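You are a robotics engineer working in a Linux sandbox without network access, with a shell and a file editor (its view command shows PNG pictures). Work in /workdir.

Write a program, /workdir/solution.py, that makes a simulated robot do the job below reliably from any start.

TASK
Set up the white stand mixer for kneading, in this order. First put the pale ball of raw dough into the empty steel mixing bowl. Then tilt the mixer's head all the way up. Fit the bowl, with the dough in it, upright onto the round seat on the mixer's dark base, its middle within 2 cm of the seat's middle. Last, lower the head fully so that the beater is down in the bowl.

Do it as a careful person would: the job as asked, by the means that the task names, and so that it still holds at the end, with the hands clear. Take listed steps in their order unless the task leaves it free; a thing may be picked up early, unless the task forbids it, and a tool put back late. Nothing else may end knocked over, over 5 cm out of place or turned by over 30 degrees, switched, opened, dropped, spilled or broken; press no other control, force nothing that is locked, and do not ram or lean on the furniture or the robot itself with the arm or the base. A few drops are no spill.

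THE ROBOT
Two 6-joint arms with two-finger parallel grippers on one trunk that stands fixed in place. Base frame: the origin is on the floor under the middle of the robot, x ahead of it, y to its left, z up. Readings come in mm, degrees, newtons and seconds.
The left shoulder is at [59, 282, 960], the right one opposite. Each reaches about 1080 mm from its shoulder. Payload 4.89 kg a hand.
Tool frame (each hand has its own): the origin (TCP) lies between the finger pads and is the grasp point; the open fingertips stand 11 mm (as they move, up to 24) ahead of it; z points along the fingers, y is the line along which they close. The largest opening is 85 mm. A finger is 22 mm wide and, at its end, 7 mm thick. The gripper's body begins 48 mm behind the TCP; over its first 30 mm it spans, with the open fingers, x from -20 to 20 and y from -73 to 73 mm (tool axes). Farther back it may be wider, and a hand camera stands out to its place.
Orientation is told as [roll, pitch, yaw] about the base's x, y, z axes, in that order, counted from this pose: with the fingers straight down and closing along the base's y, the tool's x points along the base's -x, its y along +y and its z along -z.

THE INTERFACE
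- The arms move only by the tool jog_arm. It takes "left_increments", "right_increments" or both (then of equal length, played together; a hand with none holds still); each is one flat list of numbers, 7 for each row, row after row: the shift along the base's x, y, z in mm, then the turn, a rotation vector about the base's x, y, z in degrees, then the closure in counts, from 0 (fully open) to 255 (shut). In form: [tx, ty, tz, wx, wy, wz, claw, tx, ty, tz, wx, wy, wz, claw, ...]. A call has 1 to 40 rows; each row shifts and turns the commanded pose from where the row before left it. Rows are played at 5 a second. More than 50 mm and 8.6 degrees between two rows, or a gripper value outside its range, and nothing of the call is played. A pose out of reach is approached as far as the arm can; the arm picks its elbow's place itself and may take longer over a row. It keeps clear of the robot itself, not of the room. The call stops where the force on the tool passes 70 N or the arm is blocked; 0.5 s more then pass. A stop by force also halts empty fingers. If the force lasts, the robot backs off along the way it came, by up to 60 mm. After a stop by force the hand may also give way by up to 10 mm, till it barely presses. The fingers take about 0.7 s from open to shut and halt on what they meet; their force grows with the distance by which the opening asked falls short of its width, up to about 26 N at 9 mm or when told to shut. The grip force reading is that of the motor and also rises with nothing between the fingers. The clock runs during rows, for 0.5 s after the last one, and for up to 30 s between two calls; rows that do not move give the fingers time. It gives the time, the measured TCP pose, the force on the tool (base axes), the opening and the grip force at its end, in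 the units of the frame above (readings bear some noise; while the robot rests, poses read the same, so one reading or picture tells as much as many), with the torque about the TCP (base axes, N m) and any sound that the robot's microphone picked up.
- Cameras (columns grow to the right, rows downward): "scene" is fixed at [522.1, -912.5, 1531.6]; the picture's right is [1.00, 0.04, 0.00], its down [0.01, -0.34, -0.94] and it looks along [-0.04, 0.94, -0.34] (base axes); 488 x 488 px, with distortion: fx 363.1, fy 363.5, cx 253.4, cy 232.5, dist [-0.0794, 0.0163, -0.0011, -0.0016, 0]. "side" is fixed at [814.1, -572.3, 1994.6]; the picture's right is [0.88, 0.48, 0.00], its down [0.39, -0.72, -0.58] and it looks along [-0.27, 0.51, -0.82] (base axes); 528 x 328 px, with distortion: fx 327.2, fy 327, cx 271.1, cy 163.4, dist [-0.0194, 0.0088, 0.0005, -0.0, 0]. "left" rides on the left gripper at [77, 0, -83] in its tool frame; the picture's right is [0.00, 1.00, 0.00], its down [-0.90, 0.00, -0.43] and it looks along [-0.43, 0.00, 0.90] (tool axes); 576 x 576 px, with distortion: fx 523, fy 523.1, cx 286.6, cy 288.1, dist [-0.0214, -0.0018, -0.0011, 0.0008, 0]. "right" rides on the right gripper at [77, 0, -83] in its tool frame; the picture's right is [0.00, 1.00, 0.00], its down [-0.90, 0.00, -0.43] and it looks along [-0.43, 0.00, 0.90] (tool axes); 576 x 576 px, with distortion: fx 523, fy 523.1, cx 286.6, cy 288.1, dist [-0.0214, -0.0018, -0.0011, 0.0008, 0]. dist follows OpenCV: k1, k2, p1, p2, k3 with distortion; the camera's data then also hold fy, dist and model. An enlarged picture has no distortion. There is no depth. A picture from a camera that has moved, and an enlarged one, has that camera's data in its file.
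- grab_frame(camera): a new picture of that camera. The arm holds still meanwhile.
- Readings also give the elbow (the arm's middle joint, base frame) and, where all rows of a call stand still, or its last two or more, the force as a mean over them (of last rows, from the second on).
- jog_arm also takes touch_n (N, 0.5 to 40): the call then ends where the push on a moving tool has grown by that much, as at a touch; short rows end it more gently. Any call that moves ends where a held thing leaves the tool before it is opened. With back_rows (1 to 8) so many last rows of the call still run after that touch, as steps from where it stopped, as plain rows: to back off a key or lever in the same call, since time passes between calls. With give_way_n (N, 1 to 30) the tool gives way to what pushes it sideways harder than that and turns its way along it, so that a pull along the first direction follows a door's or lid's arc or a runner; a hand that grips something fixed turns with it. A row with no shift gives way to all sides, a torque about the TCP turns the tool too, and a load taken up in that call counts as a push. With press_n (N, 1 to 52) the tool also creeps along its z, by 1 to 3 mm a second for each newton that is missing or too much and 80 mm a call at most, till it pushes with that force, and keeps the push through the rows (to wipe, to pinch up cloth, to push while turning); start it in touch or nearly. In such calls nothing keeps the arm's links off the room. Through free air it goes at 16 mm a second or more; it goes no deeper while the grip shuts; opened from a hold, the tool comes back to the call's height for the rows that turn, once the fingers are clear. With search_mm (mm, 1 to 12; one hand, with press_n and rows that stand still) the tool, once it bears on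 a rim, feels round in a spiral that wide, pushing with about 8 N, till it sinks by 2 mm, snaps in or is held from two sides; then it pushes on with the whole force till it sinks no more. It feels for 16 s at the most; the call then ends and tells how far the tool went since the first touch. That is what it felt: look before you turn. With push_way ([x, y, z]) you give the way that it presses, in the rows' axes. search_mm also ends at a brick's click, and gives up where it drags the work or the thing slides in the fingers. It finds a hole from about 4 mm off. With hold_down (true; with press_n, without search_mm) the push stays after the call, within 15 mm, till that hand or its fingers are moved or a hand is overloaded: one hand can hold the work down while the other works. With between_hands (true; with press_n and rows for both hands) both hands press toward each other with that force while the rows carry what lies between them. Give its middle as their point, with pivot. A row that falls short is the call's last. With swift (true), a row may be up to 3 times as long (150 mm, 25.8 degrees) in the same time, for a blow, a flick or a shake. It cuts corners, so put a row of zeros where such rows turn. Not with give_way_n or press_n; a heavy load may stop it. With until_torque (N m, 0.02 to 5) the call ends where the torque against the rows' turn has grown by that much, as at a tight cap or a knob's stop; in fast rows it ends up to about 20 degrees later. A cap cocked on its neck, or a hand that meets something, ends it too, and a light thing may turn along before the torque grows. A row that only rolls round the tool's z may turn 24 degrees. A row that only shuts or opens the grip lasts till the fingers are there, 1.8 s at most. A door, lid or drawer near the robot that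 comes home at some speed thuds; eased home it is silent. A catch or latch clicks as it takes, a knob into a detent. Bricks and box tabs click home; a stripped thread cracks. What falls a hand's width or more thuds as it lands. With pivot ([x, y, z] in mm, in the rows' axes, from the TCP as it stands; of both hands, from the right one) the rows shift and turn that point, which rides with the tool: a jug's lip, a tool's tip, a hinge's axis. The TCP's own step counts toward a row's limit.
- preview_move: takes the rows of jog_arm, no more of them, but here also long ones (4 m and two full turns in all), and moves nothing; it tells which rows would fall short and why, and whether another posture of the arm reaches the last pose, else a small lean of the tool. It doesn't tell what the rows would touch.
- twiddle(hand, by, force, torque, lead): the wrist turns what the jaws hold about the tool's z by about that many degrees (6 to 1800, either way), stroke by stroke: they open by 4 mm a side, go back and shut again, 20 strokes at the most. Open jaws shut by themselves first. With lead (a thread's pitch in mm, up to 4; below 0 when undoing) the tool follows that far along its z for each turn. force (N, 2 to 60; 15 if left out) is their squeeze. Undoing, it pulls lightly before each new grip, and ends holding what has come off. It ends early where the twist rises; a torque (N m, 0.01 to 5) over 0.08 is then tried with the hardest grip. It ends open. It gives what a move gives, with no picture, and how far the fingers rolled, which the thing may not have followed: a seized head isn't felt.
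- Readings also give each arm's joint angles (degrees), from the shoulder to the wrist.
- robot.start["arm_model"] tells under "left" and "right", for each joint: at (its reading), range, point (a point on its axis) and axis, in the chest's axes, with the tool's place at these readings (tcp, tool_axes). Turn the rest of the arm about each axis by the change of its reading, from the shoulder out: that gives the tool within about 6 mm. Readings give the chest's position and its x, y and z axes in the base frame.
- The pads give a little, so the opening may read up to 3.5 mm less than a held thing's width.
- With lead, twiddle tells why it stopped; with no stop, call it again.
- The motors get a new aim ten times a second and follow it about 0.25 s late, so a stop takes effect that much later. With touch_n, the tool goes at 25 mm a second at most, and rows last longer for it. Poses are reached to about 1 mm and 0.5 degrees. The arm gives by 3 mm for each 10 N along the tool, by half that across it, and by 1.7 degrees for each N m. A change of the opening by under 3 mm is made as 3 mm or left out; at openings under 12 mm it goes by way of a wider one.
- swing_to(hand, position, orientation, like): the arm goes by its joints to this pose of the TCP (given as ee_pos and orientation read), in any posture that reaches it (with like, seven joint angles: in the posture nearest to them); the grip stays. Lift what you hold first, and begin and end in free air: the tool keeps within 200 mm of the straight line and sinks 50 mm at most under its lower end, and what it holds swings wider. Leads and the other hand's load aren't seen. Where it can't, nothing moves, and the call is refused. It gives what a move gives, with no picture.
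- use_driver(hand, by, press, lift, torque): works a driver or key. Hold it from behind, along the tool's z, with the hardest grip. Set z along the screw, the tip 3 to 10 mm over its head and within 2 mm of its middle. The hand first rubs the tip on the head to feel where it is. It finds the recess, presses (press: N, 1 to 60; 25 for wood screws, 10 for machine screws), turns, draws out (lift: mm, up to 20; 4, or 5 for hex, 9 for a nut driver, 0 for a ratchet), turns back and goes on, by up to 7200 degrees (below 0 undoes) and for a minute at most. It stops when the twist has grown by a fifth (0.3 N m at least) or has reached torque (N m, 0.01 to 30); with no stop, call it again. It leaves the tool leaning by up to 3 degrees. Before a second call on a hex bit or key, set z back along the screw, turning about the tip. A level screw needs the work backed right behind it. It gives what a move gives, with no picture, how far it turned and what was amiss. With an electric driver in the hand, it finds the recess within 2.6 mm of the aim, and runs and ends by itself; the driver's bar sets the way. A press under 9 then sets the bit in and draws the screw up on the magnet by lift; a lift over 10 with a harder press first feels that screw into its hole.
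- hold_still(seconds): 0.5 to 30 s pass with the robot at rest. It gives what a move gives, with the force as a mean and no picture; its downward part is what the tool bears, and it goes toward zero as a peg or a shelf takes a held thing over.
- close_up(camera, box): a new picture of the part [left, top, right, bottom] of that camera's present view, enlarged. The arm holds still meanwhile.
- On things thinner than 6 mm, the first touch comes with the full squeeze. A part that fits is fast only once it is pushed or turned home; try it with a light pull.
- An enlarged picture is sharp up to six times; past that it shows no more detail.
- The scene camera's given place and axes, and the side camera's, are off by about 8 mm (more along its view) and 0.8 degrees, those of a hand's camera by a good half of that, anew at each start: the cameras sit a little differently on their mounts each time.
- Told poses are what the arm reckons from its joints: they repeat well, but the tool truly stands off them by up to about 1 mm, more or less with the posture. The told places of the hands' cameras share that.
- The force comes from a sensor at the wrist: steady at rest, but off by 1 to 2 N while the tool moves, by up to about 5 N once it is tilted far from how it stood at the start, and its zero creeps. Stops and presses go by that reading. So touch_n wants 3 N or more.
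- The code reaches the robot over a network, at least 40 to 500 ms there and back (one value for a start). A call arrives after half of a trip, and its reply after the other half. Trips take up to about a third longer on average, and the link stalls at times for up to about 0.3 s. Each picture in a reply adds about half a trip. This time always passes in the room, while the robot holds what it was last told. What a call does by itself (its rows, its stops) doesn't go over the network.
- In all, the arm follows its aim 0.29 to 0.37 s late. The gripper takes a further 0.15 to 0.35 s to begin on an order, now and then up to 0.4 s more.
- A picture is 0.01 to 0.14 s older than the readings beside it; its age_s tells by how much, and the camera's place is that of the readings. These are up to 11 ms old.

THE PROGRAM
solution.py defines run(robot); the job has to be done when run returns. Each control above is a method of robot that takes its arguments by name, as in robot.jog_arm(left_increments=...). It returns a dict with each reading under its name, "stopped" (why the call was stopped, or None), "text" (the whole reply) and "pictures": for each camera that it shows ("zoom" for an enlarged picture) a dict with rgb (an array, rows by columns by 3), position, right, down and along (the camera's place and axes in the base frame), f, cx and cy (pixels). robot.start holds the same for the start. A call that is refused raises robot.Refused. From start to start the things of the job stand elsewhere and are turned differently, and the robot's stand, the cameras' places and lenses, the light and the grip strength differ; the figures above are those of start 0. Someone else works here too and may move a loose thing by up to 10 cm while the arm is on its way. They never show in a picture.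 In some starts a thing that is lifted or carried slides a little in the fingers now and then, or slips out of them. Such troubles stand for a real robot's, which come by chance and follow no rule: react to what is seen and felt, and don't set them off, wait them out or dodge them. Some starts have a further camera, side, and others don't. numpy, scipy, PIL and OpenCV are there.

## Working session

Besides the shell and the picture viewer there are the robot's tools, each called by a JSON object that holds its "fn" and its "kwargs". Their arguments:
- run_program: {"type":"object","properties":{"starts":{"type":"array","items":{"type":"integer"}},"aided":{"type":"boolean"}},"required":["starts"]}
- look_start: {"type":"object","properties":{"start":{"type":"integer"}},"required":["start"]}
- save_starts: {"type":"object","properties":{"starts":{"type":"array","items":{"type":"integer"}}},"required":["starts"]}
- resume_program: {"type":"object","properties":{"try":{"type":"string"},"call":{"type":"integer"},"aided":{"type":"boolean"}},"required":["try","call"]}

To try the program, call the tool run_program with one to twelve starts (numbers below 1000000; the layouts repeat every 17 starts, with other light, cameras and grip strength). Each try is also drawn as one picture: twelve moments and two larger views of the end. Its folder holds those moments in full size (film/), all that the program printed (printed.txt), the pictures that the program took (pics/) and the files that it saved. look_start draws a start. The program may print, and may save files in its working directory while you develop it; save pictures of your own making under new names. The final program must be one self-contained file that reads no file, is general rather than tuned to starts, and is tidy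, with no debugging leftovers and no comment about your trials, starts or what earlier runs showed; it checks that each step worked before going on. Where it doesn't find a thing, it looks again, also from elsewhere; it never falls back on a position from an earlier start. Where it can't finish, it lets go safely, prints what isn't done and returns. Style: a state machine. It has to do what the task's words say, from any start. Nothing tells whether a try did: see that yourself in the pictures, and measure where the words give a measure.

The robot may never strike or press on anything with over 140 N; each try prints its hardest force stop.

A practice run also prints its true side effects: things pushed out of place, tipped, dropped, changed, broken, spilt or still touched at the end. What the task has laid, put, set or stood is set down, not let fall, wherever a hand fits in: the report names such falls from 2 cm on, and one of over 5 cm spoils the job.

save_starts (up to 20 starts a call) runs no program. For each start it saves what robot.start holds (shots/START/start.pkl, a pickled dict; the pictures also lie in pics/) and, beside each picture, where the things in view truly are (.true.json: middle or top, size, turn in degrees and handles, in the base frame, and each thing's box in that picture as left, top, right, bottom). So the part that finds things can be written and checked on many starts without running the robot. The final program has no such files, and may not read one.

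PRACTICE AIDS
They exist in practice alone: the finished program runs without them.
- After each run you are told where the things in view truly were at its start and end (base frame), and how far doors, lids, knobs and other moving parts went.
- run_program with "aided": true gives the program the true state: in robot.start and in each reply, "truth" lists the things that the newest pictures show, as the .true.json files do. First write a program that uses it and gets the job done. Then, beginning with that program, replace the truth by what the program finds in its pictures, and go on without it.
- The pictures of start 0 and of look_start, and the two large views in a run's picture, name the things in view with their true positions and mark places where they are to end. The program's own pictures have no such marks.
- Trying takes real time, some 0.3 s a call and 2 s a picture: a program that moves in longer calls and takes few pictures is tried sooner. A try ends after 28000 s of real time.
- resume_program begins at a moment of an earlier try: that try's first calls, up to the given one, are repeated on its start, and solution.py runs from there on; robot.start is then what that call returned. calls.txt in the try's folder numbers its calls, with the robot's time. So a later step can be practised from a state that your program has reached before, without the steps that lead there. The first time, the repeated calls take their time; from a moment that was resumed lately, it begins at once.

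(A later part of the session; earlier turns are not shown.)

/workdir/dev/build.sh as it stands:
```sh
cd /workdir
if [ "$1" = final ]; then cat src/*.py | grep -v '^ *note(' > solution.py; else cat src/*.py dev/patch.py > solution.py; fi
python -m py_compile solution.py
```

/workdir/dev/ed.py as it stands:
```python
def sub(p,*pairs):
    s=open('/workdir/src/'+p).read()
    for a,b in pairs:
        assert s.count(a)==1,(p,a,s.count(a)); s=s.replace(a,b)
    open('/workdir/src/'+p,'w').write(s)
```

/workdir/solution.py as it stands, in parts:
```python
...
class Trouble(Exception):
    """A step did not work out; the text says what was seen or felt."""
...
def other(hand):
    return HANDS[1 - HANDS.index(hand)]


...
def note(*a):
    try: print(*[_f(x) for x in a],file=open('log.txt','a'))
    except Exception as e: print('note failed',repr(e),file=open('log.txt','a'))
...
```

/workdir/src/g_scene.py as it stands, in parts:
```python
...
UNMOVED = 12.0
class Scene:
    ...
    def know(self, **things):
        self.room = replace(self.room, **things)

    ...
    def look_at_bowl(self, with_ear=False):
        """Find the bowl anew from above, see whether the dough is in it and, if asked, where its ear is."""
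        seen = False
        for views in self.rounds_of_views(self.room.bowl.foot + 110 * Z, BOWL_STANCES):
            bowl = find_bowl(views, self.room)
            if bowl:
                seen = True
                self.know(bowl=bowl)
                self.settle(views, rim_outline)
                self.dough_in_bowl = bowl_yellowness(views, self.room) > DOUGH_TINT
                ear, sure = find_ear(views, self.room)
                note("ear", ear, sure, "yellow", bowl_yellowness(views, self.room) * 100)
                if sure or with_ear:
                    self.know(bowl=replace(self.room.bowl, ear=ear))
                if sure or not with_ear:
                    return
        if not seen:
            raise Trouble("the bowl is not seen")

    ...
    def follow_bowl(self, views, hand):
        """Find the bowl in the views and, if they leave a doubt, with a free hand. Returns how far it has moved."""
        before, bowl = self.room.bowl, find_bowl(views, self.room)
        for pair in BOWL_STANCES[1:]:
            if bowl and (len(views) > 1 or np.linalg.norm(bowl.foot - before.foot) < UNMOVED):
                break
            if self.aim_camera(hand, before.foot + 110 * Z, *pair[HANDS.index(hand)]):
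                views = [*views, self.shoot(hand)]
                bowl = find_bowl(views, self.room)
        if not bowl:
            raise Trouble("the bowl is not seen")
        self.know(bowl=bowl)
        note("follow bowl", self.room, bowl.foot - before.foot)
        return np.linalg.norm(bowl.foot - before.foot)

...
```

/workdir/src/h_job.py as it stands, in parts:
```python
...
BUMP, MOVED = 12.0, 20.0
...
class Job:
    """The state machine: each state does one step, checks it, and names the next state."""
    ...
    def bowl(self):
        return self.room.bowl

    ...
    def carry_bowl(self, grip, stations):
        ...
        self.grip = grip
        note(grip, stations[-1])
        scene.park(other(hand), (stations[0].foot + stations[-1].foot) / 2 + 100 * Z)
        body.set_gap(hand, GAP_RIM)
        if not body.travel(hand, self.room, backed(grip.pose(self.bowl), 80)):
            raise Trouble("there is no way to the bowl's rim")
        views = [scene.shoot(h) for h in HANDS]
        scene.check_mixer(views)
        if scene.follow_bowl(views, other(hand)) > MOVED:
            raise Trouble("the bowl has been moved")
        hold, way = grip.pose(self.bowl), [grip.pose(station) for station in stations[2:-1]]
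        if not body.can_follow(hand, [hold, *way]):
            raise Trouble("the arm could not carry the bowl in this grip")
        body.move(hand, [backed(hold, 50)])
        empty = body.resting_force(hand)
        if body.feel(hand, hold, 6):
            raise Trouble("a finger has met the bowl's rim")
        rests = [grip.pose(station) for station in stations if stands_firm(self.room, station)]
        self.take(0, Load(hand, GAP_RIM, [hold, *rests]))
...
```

```bash
cd /workdir && grep -v "^  tilt" runs/018_start333333/log.txt | head -70; echo; grep -v "^  tilt" runs/018_start999999/log.txt | head -24
```

```text
STATE survey 0.0
settled err m[-0.5  1.  -0.1  0. ] b[-3.  1.  0.  0.] 
survey err m[-0.5  1.  -0.1  0. ] b[-3.  1.  0.  0.] dough [-3.   1.8  0. ] 112x124 c0.41 r0.05 True False
STATE put_dough 12.1
STATE make_room 12.1
settled err m[-0.5  1.  -0.1  0. ] b[-0.5  0.6  0.   0. ] 
ear 0.0 False yellow -0.3
settled err m[-0.5  1.  -0.1  0. ] b[0.3 0.4 0.  0. ] 
ear 0.0 True yellow -0.7
RimGrip(hand='left', flip=1, around=75, lean=0) [592.5 253.4 910.    0. ]
check mixer [-0.9 -2.3 -0.1 -0. ]
follow bowl err m[-0.5  1.  -0.1  0. ] b[ -1.  -11.9   0.    0. ] [ -1.3 -12.3   0. ]
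STOP stopped in row 11 (left hand): the force on the tool changed [ 657.7  306.2 1040.3] [ 657.   305.8 1036. ] [-0.8 -0.2  1.8] 42.4
TROUBLE a finger has met the bowl's rim 59.3
STATE survey 63.1
   moved mixer bowl [651.0, 223.0, 985.0] [643.0, 274.0, 985.0] 1.0 0 shot 11
settled err m[-0.4  1.1 -0.1  0.1] b[-2.3  1.5  0.  -1. ] 
survey err m[-0.4  1.1 -0.1  0.1] b[-2.3  1.5  0.  -1. ] dough [-2.2  2.2  0. ] 111x126 c0.41 r0.05 True False
STATE put_dough 78.8
DoughGrip(hand='right', yaw=-165, lean=0, towards=0)
follow dough dough [-2.7  3.   0. ] 113x113 c0.33 r0.07 True [-0.5  0.8  0. ]
dough weight 3.0 18.9 11.5 [-0.03, -0.01, -0.01]
   moved ball of dough [680.0, -350.0, 929.0] [638.0, 274.0, 1115.0] None None shot 16
follow bowl err m[-0.4  1.1 -0.1  0.1] b[-2.7  0.1  0.  -1. ] [-0.4 -1.3  0. ]
STOP stopped in row 18 (right hand): the force on the tool change [636.6 274.4 985.5] [638.1 273.8 972. ] [-0.9  1.3 -1.2] 18.9
  set down 4 [636.7 274.8 980.1] [-0.1  1.9 -0.7] [-0.18, 0.12, -0.06] 18.9
dough down [636.7 274.8 980.1] [-0.1  1.9 -0.7]
   moved ball of dough [638.0, 274.0, 1115.0] [649.0, 274.0, 954.0] None None shot 17
settled err m[-0.4  1.1 -0.1  0.1] b[-1.8  1.   0.  -1. ] 
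ear 0.0 True yellow 13.1
STATE raise_head 150.7
settled err m[-0.4  0.7 -0.1 -0. ] b[-1.8  1.   0.  -1. ] 
BarGrip(hand='right', flip=1, skew=0, pitch_down=10, pitch_up=-15)
check mixer [-0.1  1.3  0.2  0.4]
settled err m[-0.2  0.   0.1  0. ] b[-1.8  1.   0.  -1. ] 
STATE seat_bowl 249.9
settled err m[-0.2  0.   0.1  0. ] b[-1.7  0.9  0.  -1. ] 
ear 0.0 True yellow 13.6
RimGrip(hand='left', flip=1, around=165, lean=30) [609.8 -62.1 951.  -60. ]
check mixer [-0.7 -1.7 -0.1 -0.1]
follow bowl err m[-0.2  0.   0.1  0. ] b[-2.6 -3.3  0.  -1. ] [-0.9 -4.2  0. ]
bowl weight 10.2 6.1 41.2 [-0.02, 0.96, 0.02]
   moved ball of dough [649.0, 274.0, 954.0] [630.0, -77.0, 1020.0] None None shot 29
   moved mixer bowl [643.0, 274.0, 985.0] [627.0, -72.0, 1051.0] -57.0 1 shot 29
check mixer [-0.9 -1.6  0.2 -0.1]
STOP stopped in row 7 (left hand): the force on the tool changed  [ 584.8   33.5 1078.8] [ 584.4   32.5 1062. ] [-0.6  1.2 -9.8] 5.7
  set down 4 [ 585.6   34.2 1076.6] [-1.2  3.4  2. ] [0.38, -0.1, 0.15] 5.7
   moved ball of dough [630.0, -77.0, 1020.0] [630.0, -79.0, 994.0] None None shot 30
   moved mixer bowl [627.0, -72.0, 1051.0] [626.0, -73.0, 1026.0] -58.0 0 shot 30
settled err m[-0.  0.  0.  0.] b[ 0.5 -0.6  0.  -2.3] 
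bowl off [-3.8 -3.8  0. ]
STATE lower_head 320.6
BarGrip(hand='right', flip=1, skew=0, pitch_down=10, pitch_up=-15)
check mixer [-0.8  1.2  0.2  0.3]
follow bowl err m[-0.  0.  0.  0.] b[ 0.3  2.4  0.  -2.3] [-0.3  3.   0. ]
MISS 3.9 [ 322.8 -300.1 1402.2] [ 321.4 -302.5 1399.4] [-1.3  0.5 -0.2] [-40.9, -33.2, 0.0, 74.5, 39.6, 58.0, -59.0] 
settled err m[-0.3  0.6 -0.1  0. ] b[ 0.5  0.6  0.  -2.1] 
bowl off [-5.1 -4.   0. ]

STATE survey 0.0
settled err m[ 2.2 -1.  -0.2 -0.1] b[1.6 0.1 0.  0. ] 
survey err m[ 2.2 -1.  -0.2 -0.1] b[1.6 0.1 0.  0. ] dough [-2.  -0.2  0. ] 112x124 c0.47 r0.06 True False
STATE put_dough 12.1
DoughGrip(hand='right', yaw=150, lean=0, towards=0)
follow dough dough [-4.1  1.5  0. ] 110x113 c0.36 r0.06 True [-2.   1.7  0. ]
dough weight 3.3 17.9 8.9 [0.01, 0.03, -0.03]
   moved ball of dough [680.0, -350.0, 929.0] [636.0, 207.0, 1111.0] None None shot 6
follow bowl err m[ 2.2 -1.  -0.2 -0.1] b[2.3 0.1 0.  0. ] [ 0.7 -0.   0. ]
STOP stopped in row 4 (right hand): the held thing left the tool; the commanded pose is now the measured one [ 628.8  204.7 1060.2] [ 628.   204.1 1060. ] [-0.3 -0.7  0.8] 15.7
STOP stopped in row 14 (right hand): the force on the tool change [ 632.6  207.2 1003.7] [633.7 207.4 972. ] [ 0.4 -0.6  2.6] 16.0
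  set down 0 [ 632.6  207.2 1003.7] [ 0.4 -0.6  2.6] [0.08, 0.12, 0.02] 16.0
dough down [ 632.6  207.2 1003.7] [ 0.4 -0.6  2.6]
   moved ball of dough [636.0, 207.0, 1111.0] [633.0, 208.0, 948.0] None None shot 7
settled err m[ 2.2 -1.  -0.2 -0.1] b[ 0.7 -0.4  0.   0. ] 
ear 0.0 True yellow 11.7
STATE raise_head 74.8
settled err m[ 1.1 -0.8 -0.1  0. ] b[ 0.7 -0.4  0.   0. ] 
BarGrip(hand='left', flip=1, skew=78, pitch_down=10, pitch_up=-18)
check mixer [-0.4 -1.2 -0.2 -0. ]
settled err m[ 0.7 -1.5 -0.1 -0. ] b[ 0.7 -0.4  0.   0. ] 
STATE seat_bowl 170.4
settled err m[ 0.7 -1.5 -0.1 -0. ] b[-0.  -0.2  0.   0. ] 
ear 0.0 True yellow 11.9
```

```bash
cd /workdir && ls runs/018_start999999 | tr '\n' ' '; echo; cat runs/018_start999999/printed.txt; sed -n 1,45p runs/018_start999999/calls.txt | cut -c1-200; grep -h "dough weight" runs/01[678]_*/log.txt
```

```text
calls.txt film film.png log.txt pics printed.txt solution.py v01.pkl v02.pkl v03.pkl v04.pkl v05.pkl v06.pkl v07.pkl v08.pkl v09.pkl v10.pkl v11.pkl v12.pkl v13.pkl v14.pkl v15.pkl v16.pkl v17.pkl v18.pkl v19.pkl v20.pkl v21.pkl v22.pkl v23.pkl v24.pkl v25.pkl 
Done: the dough is in the bowl, the bowl on its seat and the head down.
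1 0.1 s preview_move
2 2.9 s jog_arm
3 3.0 s grab_frame
4 3.2 s preview_move
5 6.0 s jog_arm
6 6.2 s grab_frame
7 6.4 s preview_move
8 9.0 s jog_arm
9 9.1 s grab_frame
10 9.3 s preview_move
11 12.1 s jog_arm
12 12.3 s grab_frame
13 16.2 s preview_move
14 19.2 s jog_arm
15 19.4 s preview_move
16 24.2 s jog_arm
17 24.3 s grab_frame
18 24.6 s preview_move
19 26.8 s jog_arm
20 28.4 s jog_arm
21 31.4 s jog_arm
22 34.5 s jog_arm
23 36.1 s jog_arm
24 38.5 s jog_arm
25 40.8 s jog_arm
26 40.9 s preview_move
27 48.3 s jog_arm
28 48.5 s grab_frame
29 52.7 s jog_arm
30 54.2 s jog_arm
31 57.7 s jog_arm
32 59.3 s jog_arm
33 62.5 s jog_arm
34 64.0 s jog_arm
35 64.2 s preview_move
36 71.0 s jog_arm
37 71.1 s grab_frame
38 71.4 s preview_move
39 74.8 s jog_arm
40 75.0 s grab_frame
41 75.5 s preview_move
42 78.3 s jog_arm
43 78.4 s grab_frame
44 78.7 s preview_move
45 81.5 s jog_arm
dough weight 3.9 19.6 9.0 [0.05, 0.01, -0.01]
dough weight 3.7 18.8 10.5 [-0.04, 0.06, -0.02]
dough weight 4.0 18.8 11.4 [-0.07, -0.07, -0.05]
dough weight 4.7 19.2 8.7 [0.0, 0.0, 0.01]
dough weight 4.0 18.8 8.9 [-0.22, 0.03, -0.01]
dough weight 3.6 18.7 8.6 [0.04, 0.04, -0.01]
dough weight 3.8 18.3 8.5 [0.03, 0.0, -0.01]
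dough weight 3.7 19.6 9.3 [0.03, -0.12, -0.03]
dough weight 4.6 19.0 8.7 [-0.04, 0.03, -0.02]
dough weight 4.7 19.1 10.6 [0.07, 0.09, 0.01]
dough weight 4.6 17.9 10.5 [-0.07, -0.09, 0.0]
dough weight 4.8 19.5 9.5 [0.02, 0.03, 0.0]
dough weight 4.9 18.8 9.6 [0.06, 0.07, -0.03]
dough weight 4.4 19.2 11.1 [-0.01, 0.03, -0.04]
dough weight 3.6 19.6 9.5 [0.02, -0.02, -0.01]
dough weight 3.9 19.5 9.6 [-0.03, 0.04, 0.0]
dough weight 4.0 18.8 8.7 [-0.07, 0.04, -0.01]
dough weight 3.2 20.4 11.7 [-0.06, 0.08, -0.02]
dough weight 3.9 18.4 11.1 [0.02, -0.07, -0.03]
dough weight 4.1 20.4 11.5 [-0.08, 0.01, -0.04]
dough weight 4.1 19.6 12.1 [-0.09, -0.04, 0.0]
dough weight 3.8 18.9 11.4 [-0.05, -0.02, 0.0]
dough weight 4.0 19.8 10.9 [0.1, 0.04, 0.0]
dough weight 4.2 22.0 11.2 [-0.01, 0.01, -0.01]
dough weight 4.3 19.5 9.2 [-0.02, -0.07, -0.01]
dough weight 4.4 18.7 8.6 [-0.1, -0.25, 0.0]
dough weight 4.3 18.4 7.9 [-0.05, -0.06, -0.01]
dough weight 3.0 18.9 11.5 [-0.03, -0.01, -0.01]
dough weight 4.0 18.5 8.4 [0.02, -0.01, 0.0]
dough weight 3.8 18.3 8.5 [0.05, -0.02, -0.03]
dough weight 3.3 18.4 9.8 [-0.08, -0.05, -0.03]
dough weight 4.4 19.9 10.8 [-0.06, 0.03, 0.0]
dough weight 3.7 20.4 8.8 [0.02, 0.0, 0.0]
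dough weight 4.2 18.4 9.2 [0.12, 0.08, -0.01]
dough weight 3.3 17.9 8.9 [0.01, 0.03, -0.03]
```

```bash
cd /workdir && cat src/a_geom.py; sed -n 1,200p src/c_ways.py
```

```text
"""Set up a stand mixer: dough into the bowl, head up, bowl onto the seat, head down.

Lengths are in mm, angles in degrees, forces in N, all in the robot's base frame.
"""
import itertools
import math
from dataclasses import astuple, dataclass, replace

import cv2
import numpy as np
from scipy import ndimage
from scipy.spatial import ConvexHull
from scipy.spatial.transform import Rotation, Slerp

HANDS = ("left", "right")
X, Y, Z = np.eye(3)
TOOL_DOWN = np.diag([-1.0, 1.0, -1.0])

# A hand's camera in the tool's axes: its place, and its right, down and viewing directions as columns.
CAMERA_PLACE = np.array([77.0, 0.0, -83.0])
CAMERA_AXES = np.column_stack([Y, [-0.9025, 0, -0.4308], [-0.4308, 0, 0.9025]])

# The counter.
TOP = 910.0
COUNTER_DEPTH = 625.0
SURVEYED = 780.0

# The mixer, in its own axes: forward, sideways, and up from the counter.
SEAT = np.array([70.0, 0.0, 41.0])
HINGE = np.array([-135.0, 0.0, 232.0])
GRIP_BAR = np.array([166.0, 0.0, 288.0])
HEAD_UP = 50.0

# The bowl: its wall as (radius, height), and its ear, the loop handle, likewise.
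RIM_RADIUS, RIM_HEIGHT = 99.0, 150.0
BOWL_WALL = np.array([[0, 4], [42, 4], [45, 14], [72, 35], [88, 65], [97, 105], [99, 150.0]])
BOWL_EAR = np.array([[99, 135], [120, 135], [131, 122], [131, 77], [120, 64], [90, 60.0]])


class Trouble(Exception):
    """A step did not work out; the text says what was seen or felt."""


# ---------------------------------------------------------------- geometry

def unit(v):
    v = np.asarray(v, float)
    return v / np.linalg.norm(v, axis=-1, keepdims=True)


def heading(angle):
    return np.array([math.cos(math.radians(angle)), math.sin(math.radians(angle)), 0.0])


def bearing(v):
    return math.degrees(math.atan2(v[1], v[0]))


def wrap(angle):
    return (angle + 180.0) % 360.0 - 180.0


def turn(axis, angle):
    return Rotation.from_rotvec(unit(axis) * angle, degrees=True).as_matrix()


def turn_between(a, b):
    return Rotation.from_matrix(b @ a.T).as_rotvec(degrees=True)


def tool_axes(along, closing):
    z = unit(along)
    y = unit(closing - z * (closing @ z))
    return np.column_stack([np.cross(y, z), y, z])


def leaning(yaw, lean, towards):
    """Tool turned by yaw, its fingers leaning from straight down towards a bearing."""
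    return turn(np.cross(heading(towards), Z), lean) @ turn(Z, yaw) @ TOOL_DOWN


def densify(poses, step=20.0, twist=5.0):
    """Poses (place, axes) along the straight legs between the given ones."""
    out = [poses[0]]
    for (p, a), (q, b) in zip(poses, poses[1:]):
        w = turn_between(a, b)
        n = max(1, math.ceil(np.linalg.norm(q - p) / step), math.ceil(np.linalg.norm(w) / twist))
        share = np.arange(1, n + 1)[:, None] / n
        out += zip(p + (q - p) * share, Rotation.from_rotvec(w * share, degrees=True).as_matrix() @ a)
    return out


@dataclass(frozen=True)
class Mixer:
    x: float
    y: float
    facing: float
    tilt: float = 0.0

    @property
    def forward(self):
        return heading(self.facing)

    @property
    def sideways(self):
        return heading(self.facing + 90)

    def frame(self, head=False):
        """Origin and axes of the body, or of the tilting head."""
        origin = np.array([self.x, self.y, TOP])
        axes = np.column_stack([self.forward, self.sideways, Z])
        if head:
            tilted = axes @ turn(-Y, self.tilt)
            return origin + axes @ HINGE - tilted @ HINGE, tilted
        return origin, axes

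    def place(self, points, head=False):
        origin, axes = self.frame(head)
        return origin + points @ axes.T

    def local(self, points, head=False):
        origin, axes = self.frame(head)
        return (points - origin) @ axes


@dataclass(frozen=True)
class Bowl:
    x: float
    y: float
    z: float = TOP
    ear: float = 0.0

    @property
    def foot(self):
        return np.array([self.x, self.y, self.z])

    def ring(self, radius, height, angles):
        a = np.radians(angles)
        return self.foot + np.column_stack([radius * np.cos(a), radius * np.sin(a), np.full(len(a), height)])

    def ear_points(self, profile=BOWL_EAR):
        return self.foot + profile[:, :1] * heading(self.ear) + profile[:, 1:] * Z


# ---------------------------------------------------------------- choosing grips and ways

OPEN, GAP_BAR, GAP_RIM, GAP_DOUGH, PINCH = 85.0, 50.0, 42.0, 50.0, 17.0
DOUGH_HELD = np.array([(-42, 0, 24, 33), (0, 0, 22, 38), (42, 0, 24, 33)], float)
RIM_DEPTH = 24.0
WALL_SLOPE = 3.0
DOUGH_LIFT, BOWL_LIFT = 80.0, 28.0

# The least clearance of a way that is planned, of one that has to do, and of one that has been begun.
ROOMY, TIGHT, BEGUN = 5.5, 1.5, -2.0


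def first_found(plans):
    return next(filter(None, plans), None)


def postures(arm, poses):
    return arm.joints(np.array([p for p, _ in poses]), np.array([a for _, a in poses]))


def way_clearance(arm, room, poses, tool):
    """Least clearance along straight legs, a joint's spare degree counted as 2 mm and its jump as out of reach."""
    q = postures(arm, densify(poses))
    gap = min(room.clearance(arm, q, tool).min(), 2 * arm.slack(q).min())
    return gap if len(q) < 2 or np.nanmax(np.abs(np.diff(q, axis=0)), initial=0) < 25 else -100.0


def backed(pose, distance):
    return pose[0] - distance * pose[1][:, 2], pose[1]


def raised(pose, height):
    return pose[0] + height * Z, pose[1]


def free_way(arm, room, start, goal, tool, attempt):
    """Poses that lead through free air from start to goal, or None. Later attempts keep a wider berth."""
    margin = 30.0 + 25 * attempt
    ends = postures(arm, [start, goal])
    if np.isnan(ends[0]).any():
        ends[0] = postures(arm, [(start[0] - 10 * Z, start[1])])[0]
    if np.isnan(ends).any() or arm.slack(ends)[1] < 0:
        return None
    ends[0] = np.clip(ends[0], arm.limits[:, 0] + 0.01, arm.limits[:, 1] - 0.01)
    at_ends = room.clearance(arm, ends, tool)

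    def clear(q):
        need = np.full(len(q), margin)
        for end, gap in zip(ends, at_ends):
            need = np.minimum(need, gap - 2 + np.abs(q - end).max(1))
        return (room.clearance(arm, q, tool) >= need).all()

    def line(a, b):
        return np.linspace(a, b, 2 + int((np.abs(b - a) / [1.5, 1.5, 1.5, 3, 3, 6]).max()))

    straight = postures(arm, densify([start, goal]))
    if np.abs(np.diff(straight, axis=0)).max() < 15 and clear(straight):
        return [start, goal]
    stops = search_joints(arm, ends, lambda a, b: clear(line(a, b)), np.random.default_rng(attempt))
    if stops is None:
        return None
    _, places, axes = arm.chain(np.vstack([line(a, b)[1:] for a, b in zip(stops, stops[1:])]))
    return [start, *zip(places[:-1], axes[:-1]), goal]


def search_joints(arm, ends, linked, rng):
    """Postures between two ends, joined by clear lines: two trees grown until they meet."""
    low = np.maximum(ends.min(0) - [30, 45, 30, 40, 30, 20], arm.limits[:, 0])
    high = np.minimum(ends.max(0) + [30, 10, 30, 40, 30, 20], arm.limits[:, 1])
    trees = [[[ends[0]]], [[ends[1]]]]
    path = list(ends) if linked(*ends) else None

    def nearest(tree, q):
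        return min(tree, key=lambda branch: np.abs((branch[-1] - q) * [2, 2, 2, 1, 1, 0.3]).sum())

    for count in range(800):
        if path is not None:
            break
        grown, other = trees[count % 2], trees[1 - count % 2]
        aim = rng.uniform(low, high)
        branch = nearest(grown, aim)
        q = branch[-1] + (aim - branch[-1]) * min(1.0, 30 / np.abs(aim - branch[-1]).max())
        if linked(branch[-1], q):
            grown.append(branch + [q])
            meeting = nearest(other, q)
            if linked(q, meeting[-1]):
                path = (grown[-1] + meeting[::-1])[::-1 if count % 2 else 1]
    if path is None:
        return None
    short, at = [path[0]], 0
    while at < len(path) - 1:
        at = next(k for k in range(len(path) - 1, at, -1) if k == at + 1 or linked(path[at], path[k]))
        short.append(path[at])
    return short


def camera_pose(place, target, spin):
    """Tool pose that puts the hand's camera at a place, aimed at a target and spun about its view."""
    along = unit(target - place)
    right = turn(along, spin) @ unit(Y - along * along[1])
    axes = np.column_stack([right, np.cross(along, right), along]) @ CAMERA_AXES.T
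    return place - axes @ CAMERA_PLACE, axes


def dough_entry(bowl, axes):
    """Places of the tool above the bowl, at its rim, and where the dough meets its bottom."""
    aside = axes[..., 2] * [1, 1, 0]
    return [bowl.foot + height * Z + shift * aside for height, shift in ((230, 0), (150, 0), (72, 32))]


def plan_dough_entry(arm, room, bowl):
    """Tool axes for reaching into the bowl, best first, with their clearances."""
    options = [(yaw, lean, towards) for yaw in range(-180, 180, 15) for lean in (6, 12, 18, 24, 30, 36)
               for towards in range(-90, 91, 15)]
    axes = np.array([leaning(*option) for option in options])
    gaps = np.full(len(axes), 14.0)
    places = dough_entry(bowl, axes)
    room = replace(room, bowl=bowl)
    for place in (*places, (places[1] + places[2]) / 2):
        q = arm.joints(place, axes)
        gaps = np.minimum(gaps, room.clearance(arm, q, gripper(GAP_DOUGH)))
        gaps[arm.slack(q) < 5] = -100
    order = np.argsort(0.1 * np.array(options)[:, 1] - gaps)
    return axes[order], gaps[order]


@dataclass(frozen=True)
class DoughGrip:
    """A pinch on the dough from above."""
    hand: str
    yaw: float
    lean: float
    towards: float

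    def pose(self, place):
        return place + 3 * Z, leaning(self.yaw, self.lean, self.towards)


def plan_dough_grips(hand, arm, room, place, margin):
    """The grips with which a hand gets at the dough."""
    options = [(yaw, 0, 0) for yaw in range(-180, 180, 15)]
    options += [(yaw, lean, towards) for lean in (15, 30, 45, 60) for yaw in range(-180, 180, 30)
                for towards in range(-90, 91, 30)]
    grips = [DoughGrip(hand, *option) for option in options]
    holds = [grip.pose(place) for grip in grips]
    good = np.ones(len(grips), bool)
    for back, lift in ((5, 0), (60, 0), (150, 0), (0, DOUGH_LIFT)):
        q = postures(arm, [raised(backed(hold, back), lift) for hold in holds])
        good &= (room.clearance(arm, q, gripper(OPEN, fingers=back > 50)) > margin + 8) & (arm.slack(q) > 8)
    return list(itertools.compress(grips, good))


def plan_dough_carry(arm, room, start, end, margin):
    """A way for the held dough, as low and as well above the counter as the mixer allows."""
    tool = np.vstack([gripper(25), DOUGH_HELD]) + [0, 0, 0, 5]
    side = math.copysign(1, end[0][1] - start[0][1])
    halfway = Rotation.from_rotvec(turn_between(start[1], end[1]) / 2, degrees=True).as_matrix() @ start[1]
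    middle = start[0] + (end[0] - start[0]) * 0.45
    middle[2] = start[0][2]
    ways = [(0.0, [start, (middle, halfway), (end[0] - side * 150 * Y, end[1]), end]), (40.0, [start, end])]
    for inset, height, lean, yaw in itertools.product((90, 60, 35, 15, -30, -90), (110, 220, 430),
                                                      (15, 35, 55), (-90, 90, -135, 135)):
        axes = leaning(yaw, lean, 0)
        before, after = (np.array([room.edge + inset, room.mixer.y + side * d, TOP + height]) for d in (-170, 70))
        over = np.array([after[0], after[1] + side * 50, max(after[2], end[0][2])])
        cost = (100 + 0.3 * height + lean + 4 * max(0, 60 - inset)
                + 0.5 * np.linalg.norm(turn_between(start[1], axes))
                + 0.5 * np.linalg.norm(turn_between(axes, end[1])))
        ways.append((cost, [start, (before, axes), (after, axes), (over, axes), end]))
    for _, way in sorted(ways, key=lambda option: option[0]):
        if (room.clearance(arm, postures(arm, way), tool).min() > margin
                and way_clearance(arm, room, way, tool) > margin):
            return way
    return None


def hands_by_nearness(arms, place):
    return sorted(arms, key=lambda hand: np.linalg.norm(arms[hand].base * arms[hand].mirror - place))


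def plan_dough_move(arms, room, dough, shunned, margin):
    """A grip on the dough, and the tool's axes for putting it into the bowl; None if there is no way."""
    for hand in hands_by_nearness(arms, dough.place):
        arm = arms[hand]
        entries, gaps = plan_dough_entry(arm, room, room.bowl)
        grips = [grip for grip in plan_dough_grips(hand, arm, room, dough.place, margin) if grip not in shunned]
        if gaps[0] < margin or not grips:
            continue
        holds = [grip.pose(dough.place) for grip in grips]
        stretched = max(dough.length - dough.width - 20, 0) * heading(dough.lengthwise)
        awkward = np.array([8 * grip.lean + 2 * abs(axes[:, 1] @ stretched) for grip, (_, axes) in zip(grips, holds)])
        for entry in entries[gaps > gaps[0] - 3][:24:6]:
            end = (dough_entry(room.bowl, entry)[0], entry)
            rolls = postures(arm, [end, *holds])[:, 5]
            for index in np.argsort(np.abs(rolls[1:] - rolls[0]) + awkward)[:2]:
                if plan_dough_carry(arm, room, raised(holds[index], DOUGH_LIFT), end, margin):
                    return grips[index], entry
    return None
```

```bash
cd /workdir && for d in runs/*; do p=$(grep -h -o "PINCH = .*" $d/solution.py 2>/dev/null | head -1); echo "$d $p"; done | awk '{print substr($1,6,3), $2,$3,$4,$5,$6,$7,$8}' | uniq -c; grep -l "held thing left" runs/*/log.txt runs/*/printed.txt; grep -h -B3 -A2 "held thing left" runs/*/log.txt | cut -c1-220 | head -90
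```

```text
      1 002       
      1 003       
      1 004       
      1 005       
      2 006       
      4 007       
     12 008       
      2 009 PINCH = 85.0, 50.0, 42.0, 50.0, 17.0
      2 010 PINCH = 85.0, 50.0, 42.0, 50.0, 17.0
      1 011 PINCH = 85.0, 50.0, 42.0, 50.0, 17.0
      6 012 PINCH = 85.0, 50.0, 42.0, 50.0, 17.0
     10 013 PINCH = 85.0, 50.0, 42.0, 50.0, 17.0
      4 014 PINCH = 85.0, 50.0, 42.0, 50.0, 17.0
      4 015 PINCH = 85.0, 50.0, 42.0, 50.0, 17.0
     12 016 PINCH = 85.0, 50.0, 42.0, 50.0, 17.0
     12 017 PINCH = 85.0, 50.0, 42.0, 50.0, 17.0
     10 018 PINCH = 85.0, 50.0, 42.0, 50.0, 17.0
runs/012_start42/log.txt
runs/014_start68/log.txt
runs/014_start70/log.txt
runs/014_start74/log.txt
runs/014_start79/log.txt
runs/018_start999999/log.txt
runs/014_start68/printed.txt
runs/014_start70/printed.txt
runs/014_start74/printed.txt
runs/014_start79/printed.txt
  tilt -0.1 push 25.6 out -0.2 side -2.4 gap 11.3
  tilt -0.1 push 31.9 out -1.8 side -4.2 gap 11.3
  tilt -0.1 push 36.2 out -1.0 side -5.2 gap 11.3
STOP stopped in row 1 (left hand): the held thing left the tool; the commanded pose is now the measured one [ 896.1  181.6 1198.2] [ 899.5  182.7 1177.1] [ 0.4 -2.6  8.5] 11.3
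  tilt 0.0 push 7.8 out -0.2 side -0.3 gap 11.3
  tilt 0.2 push 11.6 out -1.4 side -0.8 gap 10.8
--
follow dough dough [-2.9  1.6  0. ] 108x116 c0.29 r0.06 True [-0.7 -3.   0. ]
dough weight 3.9 20.4 12.1 [-0.02, 0.02, -0.02]
STOP INJECTED bring_dough [ 610.1 -224.8 1340. ]
TROUBLE the right hand stopped on its way: the held thing left the tool 51.5
STATE survey 57.1
   moved ball of dough [680.0, -350.0, 929.0] [309.0, -265.0, 29.0] None None shot 6
--
follow dough dough [-5.3  3.3  0. ] 111x113 c0.31 r0.07 True [-3.6  4.4  0. ]
dough weight 4.1 21.2 11.1 [-0.08, 0.08, 0.0]
STOP INJECTED bring_dough [ 676.8 -113.  1016. ]
TROUBLE the right hand stopped on its way: the held thing left the tool 50.2
STATE survey 55.7
   moved ball of dough [680.0, -350.0, 929.0] [684.0, -112.0, 931.0] None None shot 6
--
follow bowl err m[ 0.9 -0.4  0.2 -0.1] b[ 1.9 -0.7  0.   0. ] [ 1.4 -1.2  0. ]
bowl weight 9.8 7.5 22.5 [0.24, 0.99, 0.06]
STOP INJECTED carry_bowl [ 748.8  -16.6 1107. ]
TROUBLE the right hand stopped on its way: the held thing left the tool 308.2
STATE survey 313.7
   moved ball of dough [688.0, 164.0, 952.0] [766.0, 13.0, 962.0] None None shot 24
--
follow dough dough [-6.9  3.4  0. ] 113x116 c0.39 r0.07 True [-5.  5.  0.]
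dough weight 3.9 18.9 8.6 [0.06, 0.09, -0.01]
STOP INJECTED bring_dough [ 615.2  -63.2 1020.9]
TROUBLE the right hand stopped on its way: the held thing left the tool 53.6
STATE survey 59.0
   moved ball of dough [680.0, -350.0, 929.0] [626.0, -65.0, 929.0] None None shot 6
--
follow bowl err m[ 0.3 -0.8  0.   0.1] b[-1.3 -1.2  0.   0.5] [-1.9  0.4  0. ]
bowl weight 9.5 5.6 35.0 [0.26, 1.09, 0.14]
STOP INJECTED carry_bowl [ 635.3  -12.9 1103.7]
TROUBLE the right hand stopped on its way: the held thing left the tool 301.5
STATE survey 307.2
   moved ball of dough [658.0, 240.0, 952.0] [660.0, 78.0, 956.0] None None shot 24
--
follow dough dough [-3.6  1.   0. ] 108x116 c0.30 r0.06 True [-0.6 -2.7  0. ]
dough weight 3.2 21.5 12.0 [-0.03, 0.03, -0.02]
STOP INJECTED bring_dough [ 580.4  -74.3 1020.2]
TROUBLE the right hand stopped on its way: the held thing left the tool 45.4
STATE survey 50.4
   moved ball of dough [680.0, -350.0, 929.0] [600.0, -75.0, 966.0] None None shot 6
--
dough weight 3.3 17.9 8.9 [0.01, 0.03, -0.03]
   moved ball of dough [680.0, -350.0, 929.0] [636.0, 207.0, 1111.0] None None shot 6
follow bowl err m[ 2.2 -1.  -0.2 -0.1] b[2.3 0.1 0.  0. ] [ 0.7 -0.   0. ]
STOP stopped in row 4 (right hand): the held thing left the tool; the commanded pose is now the measured one [ 628.8  204.7 1060.2] [ 628.   204.1 1060. ] [-0.3 -0.7  0.8] 15.7
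STOP stopped in row 14 (right hand): the force on the tool change [ 632.6  207.2 1003.7] [633.7 207.4 972. ] [ 0.4 -0.6  2.6] 16.0
  set down 0 [ 632.6  207.2 1003.7] [ 0.4 -0.6  2.6] [0.08, 0.12, 0.02] 16.0
```

View /workdir/runs/018_start999999/film.png

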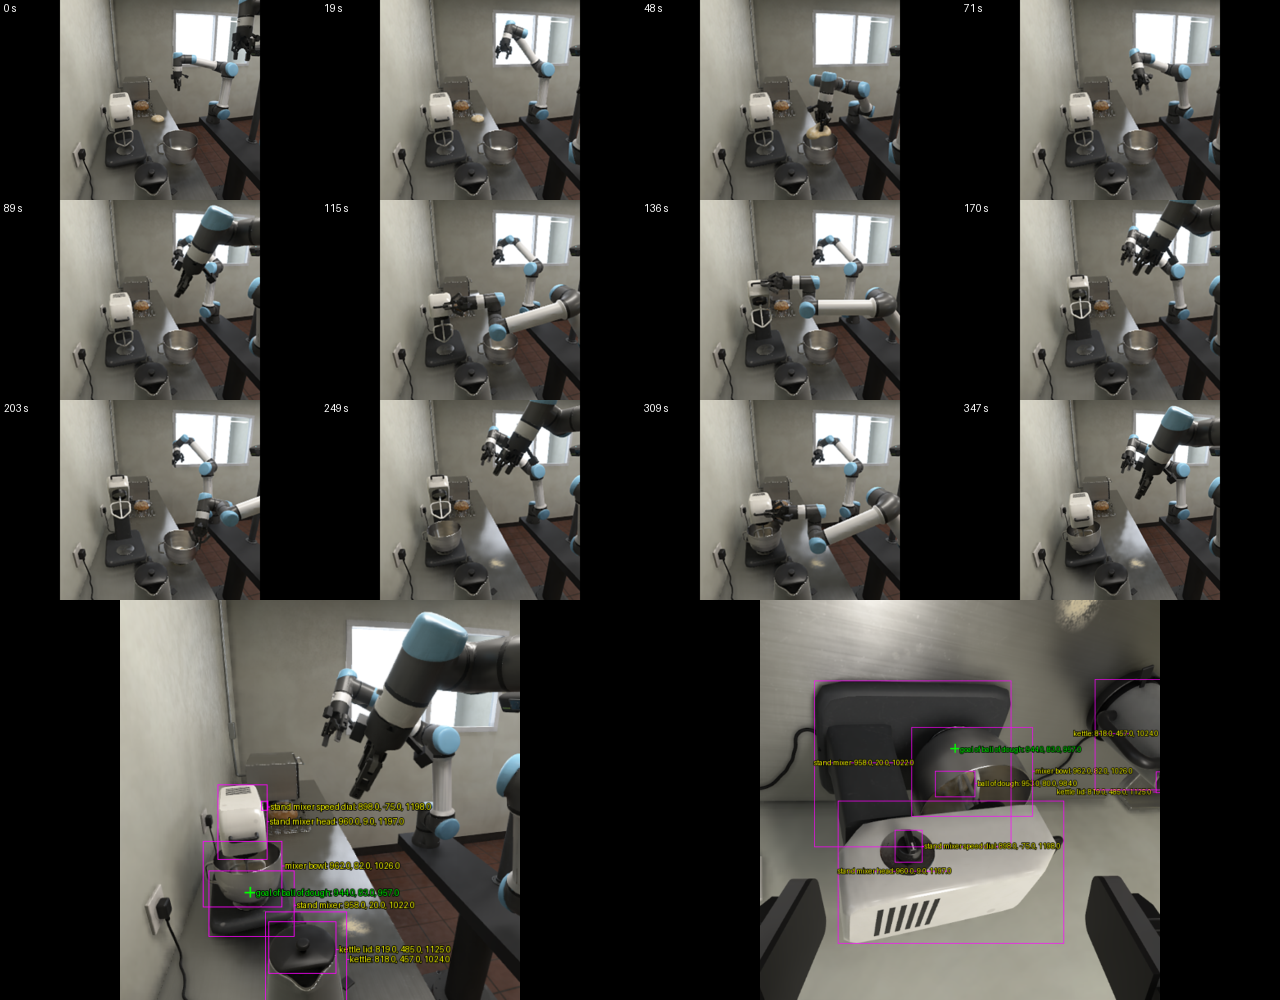

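```bash
cd /workdir && cat dev/ed.py && python - <<'E'
import sys; sys.path.insert(0,'dev')
from ed import sub
sub('src/g_scene.py',
('''        """Find the bowl in the views and, if they leave a doubt, with a free hand. Returns how far it has moved."""
''','''        """Find the bowl in the views and, if they leave a doubt, with a free hand. Returns how far it has moved.

        Such a glance is coarser than a proper look, so a small shift leaves the known place as it is.
        """
'''),
('''        self.know(bowl=bowl)
        note("follow bowl", self.room, bowl.foot - before.foot)
        return np.linalg.norm(bowl.foot - before.foot)
''','''        shift = np.linalg.norm(bowl.foot - before.foot)
        if shift >= UNMOVED:
            self.know(bowl=bowl)
        note("follow bowl", self.room, bowl.foot - before.foot)
        return shift
'''))
sub('src/h_job.py',
('''        if scene.follow_bowl(views, other(hand)) > MOVED:
            raise Trouble("the bowl has been moved")
''','''        if scene.follow_bowl(views, other(hand)) >= UNMOVED:
            raise Trouble("the bowl is not seen where it stood")
'''))
E
sh dev/build.sh && cat >> solution.py <<'E'
PINCH=11.0
def _stop(s): return "done"
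Job.raise_head=_stop
E
```

```text
def sub(p,*pairs):
    s=open('/workdir/src/'+p).read()
    for a,b in pairs:
        assert s.count(a)==1,(p,a,s.count(a)); s=s.replace(a,b)
    open('/workdir/src/'+p,'w').write(s)Traceback (most recent call last):
  File "<stdin>", line 3, in <module>
  File "/workdir/dev/ed.py", line 2, in sub
    s=open('/workdir/src/'+p).read()
      ~~~~^^^^^^^^^^^^^^^^^^^
FileNotFoundError: [Errno 2] No such file or directory: '/workdir/src/src/g_scene.py'
```

{"fn": "run_program", "kwargs": {"starts": [999999,5001,5005], "aided": true}}

```text
start 999999: the program ran to its end; ended at 85 s after 48 calls; force stops 0; side effects: none; picture: runs/019_start999999/film.png
truly, at the start (base frame, mm): ball of dough middle [680.0, -350.0, 929.0]; mixer bowl top [626.0, 204.0, 916.0], turned 0.0 degrees; stand mixer head middle [960.0, 9.0, 1196.0], turned to -0.0 degrees (shut 0.0, open 50.0); mixer bowl middle [644.0, 204.0, 985.0], turned 0.0 degrees; stand mixer middle [958.0, 20.0, 1022.0], turned -172.0 degrees; stand mixer speed dial middle [898.0, -74.0, 1198.0], turned to 0.0 degrees (shut 0.0, open 120.0)
truly, at the end (base frame, mm): ball of dough middle [639.0, 213.0, 951.0]; mixer bowl top [627.0, 204.0, 916.0], turned 0.0 degrees; stand mixer head middle [960.0, 9.0, 1196.0], turned to -0.0 degrees (shut 0.0, open 50.0); mixer bowl middle [645.0, 204.0, 985.0], turned 0.0 degrees; stand mixer middle [958.0, 20.0, 1022.0], turned -172.0 degrees; stand mixer speed dial middle [898.0, -74.0, 1198.0], turned to 0.0 degrees (shut 0.0, open 120.0); kettle lid middle [819.0, 485.0, 1125.0], turned to -0.0 degrees (shut 0.0, open 82.0); kettle switch middle [721.0, 433.0, 948.0], turned to 0.0 degrees (shut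 0.0, open 14.0); kettle middle [818.0, 457.0, 1024.0], turned -90.0 degrees
truly, parts that move: stand mixer head turns from 0 (shut) to 50 (open) degrees: -0 at the start, -0 to -0 on the way, -0 at the end; stand mixer speed dial turns from 0 (shut) to 120 (open) degrees: 0 at the start, 0 to 0 on the way, 0 at the end; kettle switch turns from 0 (shut) to 14 (open) degrees: 0 at the start, 0 to 0 on the way, 0 at the end; kettle lid turns from 0 (shut) to 82 (open) degrees: -0 at the start, -0 to -0 on the way, -0 at the end; stand mixer beater turns from 0 (shut) to 180 (open) degrees: 0 at the start, 0 to 0 on the way, 0 at the end; top oven counter drawer slides from 0 (shut) to 475 (open) mm: 0 at the start, 0 to 0 on the way, 0 at the end; second oven counter drawer slides from 0 (shut) to 475 (open) mm: 0 at the start, 0 to 0 on the way, 0 at the end
Done: the dough is in the bowl, the bowl on its seat and the head down.

start 5001: the program ran to its end; ended at 91 s after 44 calls; force stops 0; side effects: none; picture: runs/019_start5001/film.png
truly, at the start (base frame, mm): ball of dough middle [680.0, -400.0, 929.0]; mixer bowl top [758.0, 143.0, 916.0], turned 0.0 degrees; stand mixer head middle [940.0, -190.0, 1196.0], turned to -0.0 degrees (shut 0.0, open 50.0); mixer bowl middle [776.0, 143.0, 985.0], turned 0.0 degrees; stand mixer middle [939.0, -179.0, 1022.0], turned -175.0 degrees; kettle lid middle [819.0, 435.0, 1125.0], turned to -0.0 degrees (shut 0.0, open 82.0); stand mixer speed dial middle [875.0, -271.0, 1198.0], turned to 0.0 degrees (shut 0.0, open 120.0); kettle switch middle [721.0, 383.0, 948.0], turned to 0.0 degrees (shut 0.0, open 14.0); kettle middle [818.0, 407.0, 1024.0], turned -90.0 degrees
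truly, at the end (base frame, mm): ball of dough middle [775.0, 157.0, 953.0]; mixer bowl top [758.0, 143.0, 916.0], turned 0.0 degrees; stand mixer head middle [940.0, -190.0, 1196.0], turned to -0.0 degrees (shut 0.0, open 50.0); mixer bowl middle [776.0, 143.0, 985.0], turned 0.0 degrees; stand mixer middle [939.0, -179.0, 1022.0], turned -175.0 degrees; stand mixer speed dial middle [875.0, -271.0, 1198.0], turned to 0.0 degrees (shut 0.0, open 120.0); kettle lid middle [819.0, 435.0, 1125.0], turned to -0.0 degrees (shut 0.0, open 82.0); stand mixer beater middle [932.0, -109.0, 1041.0], turned to 0.0 degrees (shut 0.0, open 180.0); kettle middle [818.0, 407.0, 1024.0], turned -90.0 degrees; kettle switch middle [721.0, 383.0, 948.0], turned to 0.0 degrees (shut 0.0, open 14.0); kettle base plug middle [1138.0, 220.0, 1080.0], turned -90.0 degrees
truly, parts that move: stand mixer head turns from 0 (shut) to 50 (open) degrees: -0 at the start, -0 to -0 on the way, -0 at the end; kettle lid turns from 0 (shut) to 82 (open) degrees: -0 at the start, -0 to -0 on the way, -0 at the end; stand mixer speed dial turns from 0 (shut) to 120 (open) degrees: 0 at the start, 0 to 0 on the way, 0 at the end; kettle switch turns from 0 (shut) to 14 (open) degrees: 0 at the start, 0 to 0 on the way, 0 at the end; stand mixer beater turns from 0 (shut) to 180 (open) degrees: 0 at the start, 0 to 0 on the way, 0 at the end; top oven counter drawer slides from 0 (shut) to 475 (open) mm: 0 at the start, 0 to 0 on the way, 0 at the end; second oven counter drawer slides from 0 (shut) to 475 (open) mm: 0 at the start, 0 to 0 on the way, 0 at the end
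Done: the dough is in the bowl, the bowl on its seat and the head down.

start 5005: the program ran to its end; ended at 90 s after 43 calls; force stops 0; side effects: none; picture: runs/019_start5005/film.png
truly, at the start (base frame, mm): ball of dough middle [730.0, -350.0, 929.0]; mixer bowl top [697.0, 235.0, 916.0], turned 0.0 degrees; stand mixer head middle [826.0, -73.0, 1196.0], turned to -0.0 degrees (shut 0.0, open 50.0); mixer bowl middle [715.0, 235.0, 985.0], turned 0.0 degrees; stand mixer middle [815.0, -75.0, 1022.0], turned -78.0 degrees; stand mixer beater middle [747.0, -89.0, 1041.0], turned to 0.0 degrees (shut 0.0, open 180.0); kettle switch middle [771.0, 433.0, 948.0], turned to 0.0 degrees (shut 0.0, open 14.0); kettle lid middle [869.0, 485.0, 1125.0], turned to -0.0 degrees (shut 0.0, open 82.0); stand mixer speed dial middle [913.0, -129.0, 1198.0], turned to 0.0 degrees (shut 0.0, open 120.0)
truly, at the end (base frame, mm): ball of dough middle [712.0, 246.0, 950.0]; mixer bowl top [697.0, 235.0, 916.0], turned 0.0 degrees; stand mixer head middle [826.0, -73.0, 1196.0], turned to -0.0 degrees (shut 0.0, open 50.0); mixer bowl middle [715.0, 235.0, 985.0], turned 0.0 degrees; stand mixer middle [815.0, -75.0, 1022.0], turned -78.0 degrees; stand mixer beater middle [747.0, -89.0, 1041.0], turned to 0.0 degrees (shut 0.0, open 180.0); kettle lid middle [869.0, 485.0, 1125.0], turned to -0.0 degrees (shut 0.0, open 82.0); stand mixer speed dial middle [913.0, -129.0, 1198.0], turned to 0.0 degrees (shut 0.0, open 120.0); kettle switch middle [771.0, 433.0, 948.0], turned to 0.0 degrees (shut 0.0, open 14.0); kettle middle [868.0, 457.0, 1024.0], turned -90.0 degrees
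truly, parts that move: stand mixer head turns from 0 (shut) to 50 (open) degrees: -0 at the start, -0 to -0 on the way, -0 at the end; stand mixer beater turns from 0 (shut) to 180 (open) degrees: 0 at the start, 0 to 0 on the way, 0 at the end; kettle switch turns from 0 (shut) to 14 (open) degrees: 0 at the start, 0 to 0 on the way, 0 at the end; kettle lid turns from 0 (shut) to 82 (open) degrees: -0 at the start, -0 to -0 on the way, -0 at the end; stand mixer speed dial turns from 0 (shut) to 120 (open) degrees: 0 at the start, 0 to 0 on the way, 0 at the end; top oven counter drawer slides from 0 (shut) to 475 (open) mm: 0 at the start, 0 to 0 on the way, 0 at the end; second oven counter drawer slides from 0 (shut) to 475 (open) mm: 0 at the start, 0 to 0 on the way, 0 at the end
Done: the dough is in the bowl, the bowl on its seat and the head down.
```

```bash
cd /workdir && for s in 999999 5001 5005; do echo == $s; sed -n '4,$p' runs/019_start$s/log.txt | cut -c1-200; done; python - <<'E'
import sys; sys.path.insert(0,'dev')
from ed import sub
sub('g_scene.py',
('''        """Find the bowl in the views and, if they leave a doubt, with a free hand. Returns how far it has moved."""
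''','''        """Find the bowl in the views and, if they leave a doubt, with a free hand. Returns how far it has moved.

        Such a glance is coarser than a proper look, so a small shift leaves the known place as it is.
        """
'''),
('''        self.know(bowl=bowl)
        note("follow bowl", self.room, bowl.foot - before.foot)
        return np.linalg.norm(bowl.foot - before.foot)
''','''        shift = np.linalg.norm(bowl.foot - before.foot)
        if shift >= UNMOVED:
            self.know(bowl=bowl)
        note("follow bowl", self.room, bowl.foot - before.foot)
        return shift
'''))
sub('h_job.py',
('''        if scene.follow_bowl(views, other(hand)) > MOVED:
            raise Trouble("the bowl has been moved")
''','''        if scene.follow_bowl(views, other(hand)) >= UNMOVED:
            raise Trouble("the bowl is not seen where it stood")
'''))
E
```

```text
== 999999
STATE put_dough 12.1
DoughGrip(hand='right', yaw=150, lean=0, towards=0)
follow dough dough [-4.2  1.7  0. ] 110x113 c0.36 r0.06 True [-2.1  1.9  0. ]
dough weight 3.8 13.1 16.5 [-0.11, -0.06, -0.03]
   moved ball of dough [680.0, -350.0, 929.0] [635.0, 208.0, 1112.0] None None shot 6
follow bowl err m[ 2.2 -1.  -0.2 -0.1] b[1.9 0.1 0.  0. ] [0.3 0.1 0. ]
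STOP stopped in row 18 (right hand): the force on the tool change [632.6 209.5 984.4] [632.3 208.9 972. ] [-1.4 -1.1 -1.5] 13.1
  set down 8 [632.  209.2 973.4] [ 0.  -0.5  0.7] [0.06, 0.01, 0.02] 13.1
dough down [632.  209.2 973.4] [ 0.  -0.5  0.7]
   moved ball of dough [635.0, 208.0, 1112.0] [639.0, 213.0, 951.0] None None shot 7
settled err m[ 2.2 -1.  -0.2 -0.1] b[1.5 0.1 0.  0. ] 
ear 0.0 True yellow 11.7
STATE raise_head 84.5
== 5001
STATE put_dough 15.3
DoughGrip(hand='right', yaw=120, lean=0, towards=0)
follow dough dough [-3.6 -0.1  0. ] 110x112 c0.30 r0.07 True [-2. -1.  0.]
dough weight 3.9 15.6 14.0 [-0.07, 0.0, -0.02]
   moved ball of dough [680.0, -400.0, 929.0] [770.0, 151.0, 1114.0] None None shot 6
follow bowl err m[ 3.2 -1.2 -0.3 -0.2] b[  0.1   0.2   0.  120. ] [-2.7  0.4  0. ]
STOP stopped in row 18 (right hand): the force on the tool change [766.8 150.4 981.7] [767.  152.4 972. ] [-0.9 -0.5 -1.2] 14.8
  set down 4 [766.6 150.  976.7] [-0.2 -1.1 -0.1] [0.07, -0.01, 0.01] 14.8
dough down [766.6 150.  976.7] [-0.2 -1.1 -0.1]
   moved ball of dough [770.0, 151.0, 1114.0] [775.0, 157.0, 953.0] None None shot 7
settled err m[ 3.2 -1.2 -0.3 -0.2] b[  0.5   1.5   0.  120. ] 
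ear 0.0 True yellow 14.1
STATE raise_head 90.7
== 5005
STATE put_dough 14.0
DoughGrip(hand='right', yaw=-135, lean=0, towards=0)
follow dough dough [-1.4  1.6  0. ] 112x117 c0.44 r0.07 True [ 2.5 -0.3  0. ]
dough weight 3.6 14.1 15.4 [0.06, -0.01, 0.0]
   moved ball of dough [730.0, -350.0, 929.0] [702.0, 240.0, 1114.0] None None shot 6
follow bowl err m[-0.1  2.1  0.4 -0.1] b[-3.4  0.3  0.   0. ] [-0.9 -1.4  0. ]
STOP stopped in row 18 (right hand): the force on the tool change [702.9 243.1 976.4] [704.5 241.8 972. ] [ 0.6 -1.  -2.6] 13.5
  set down 2 [703.  243.  973.9] [ 1.1 -1.1 -2.3] [0.16, 0.06, 0.09] 13.5
dough down [703.  243.  973.9] [ 1.1 -1.1 -2.3]
   moved ball of dough [702.0, 240.0, 1114.0] [712.0, 246.0, 950.0] None None shot 7
settled err m[-0.1  2.1  0.4 -0.1] b[-1.1  0.2  0.   0. ] 
ear 0.0 True yellow 14.0
STATE raise_head 89.9
```

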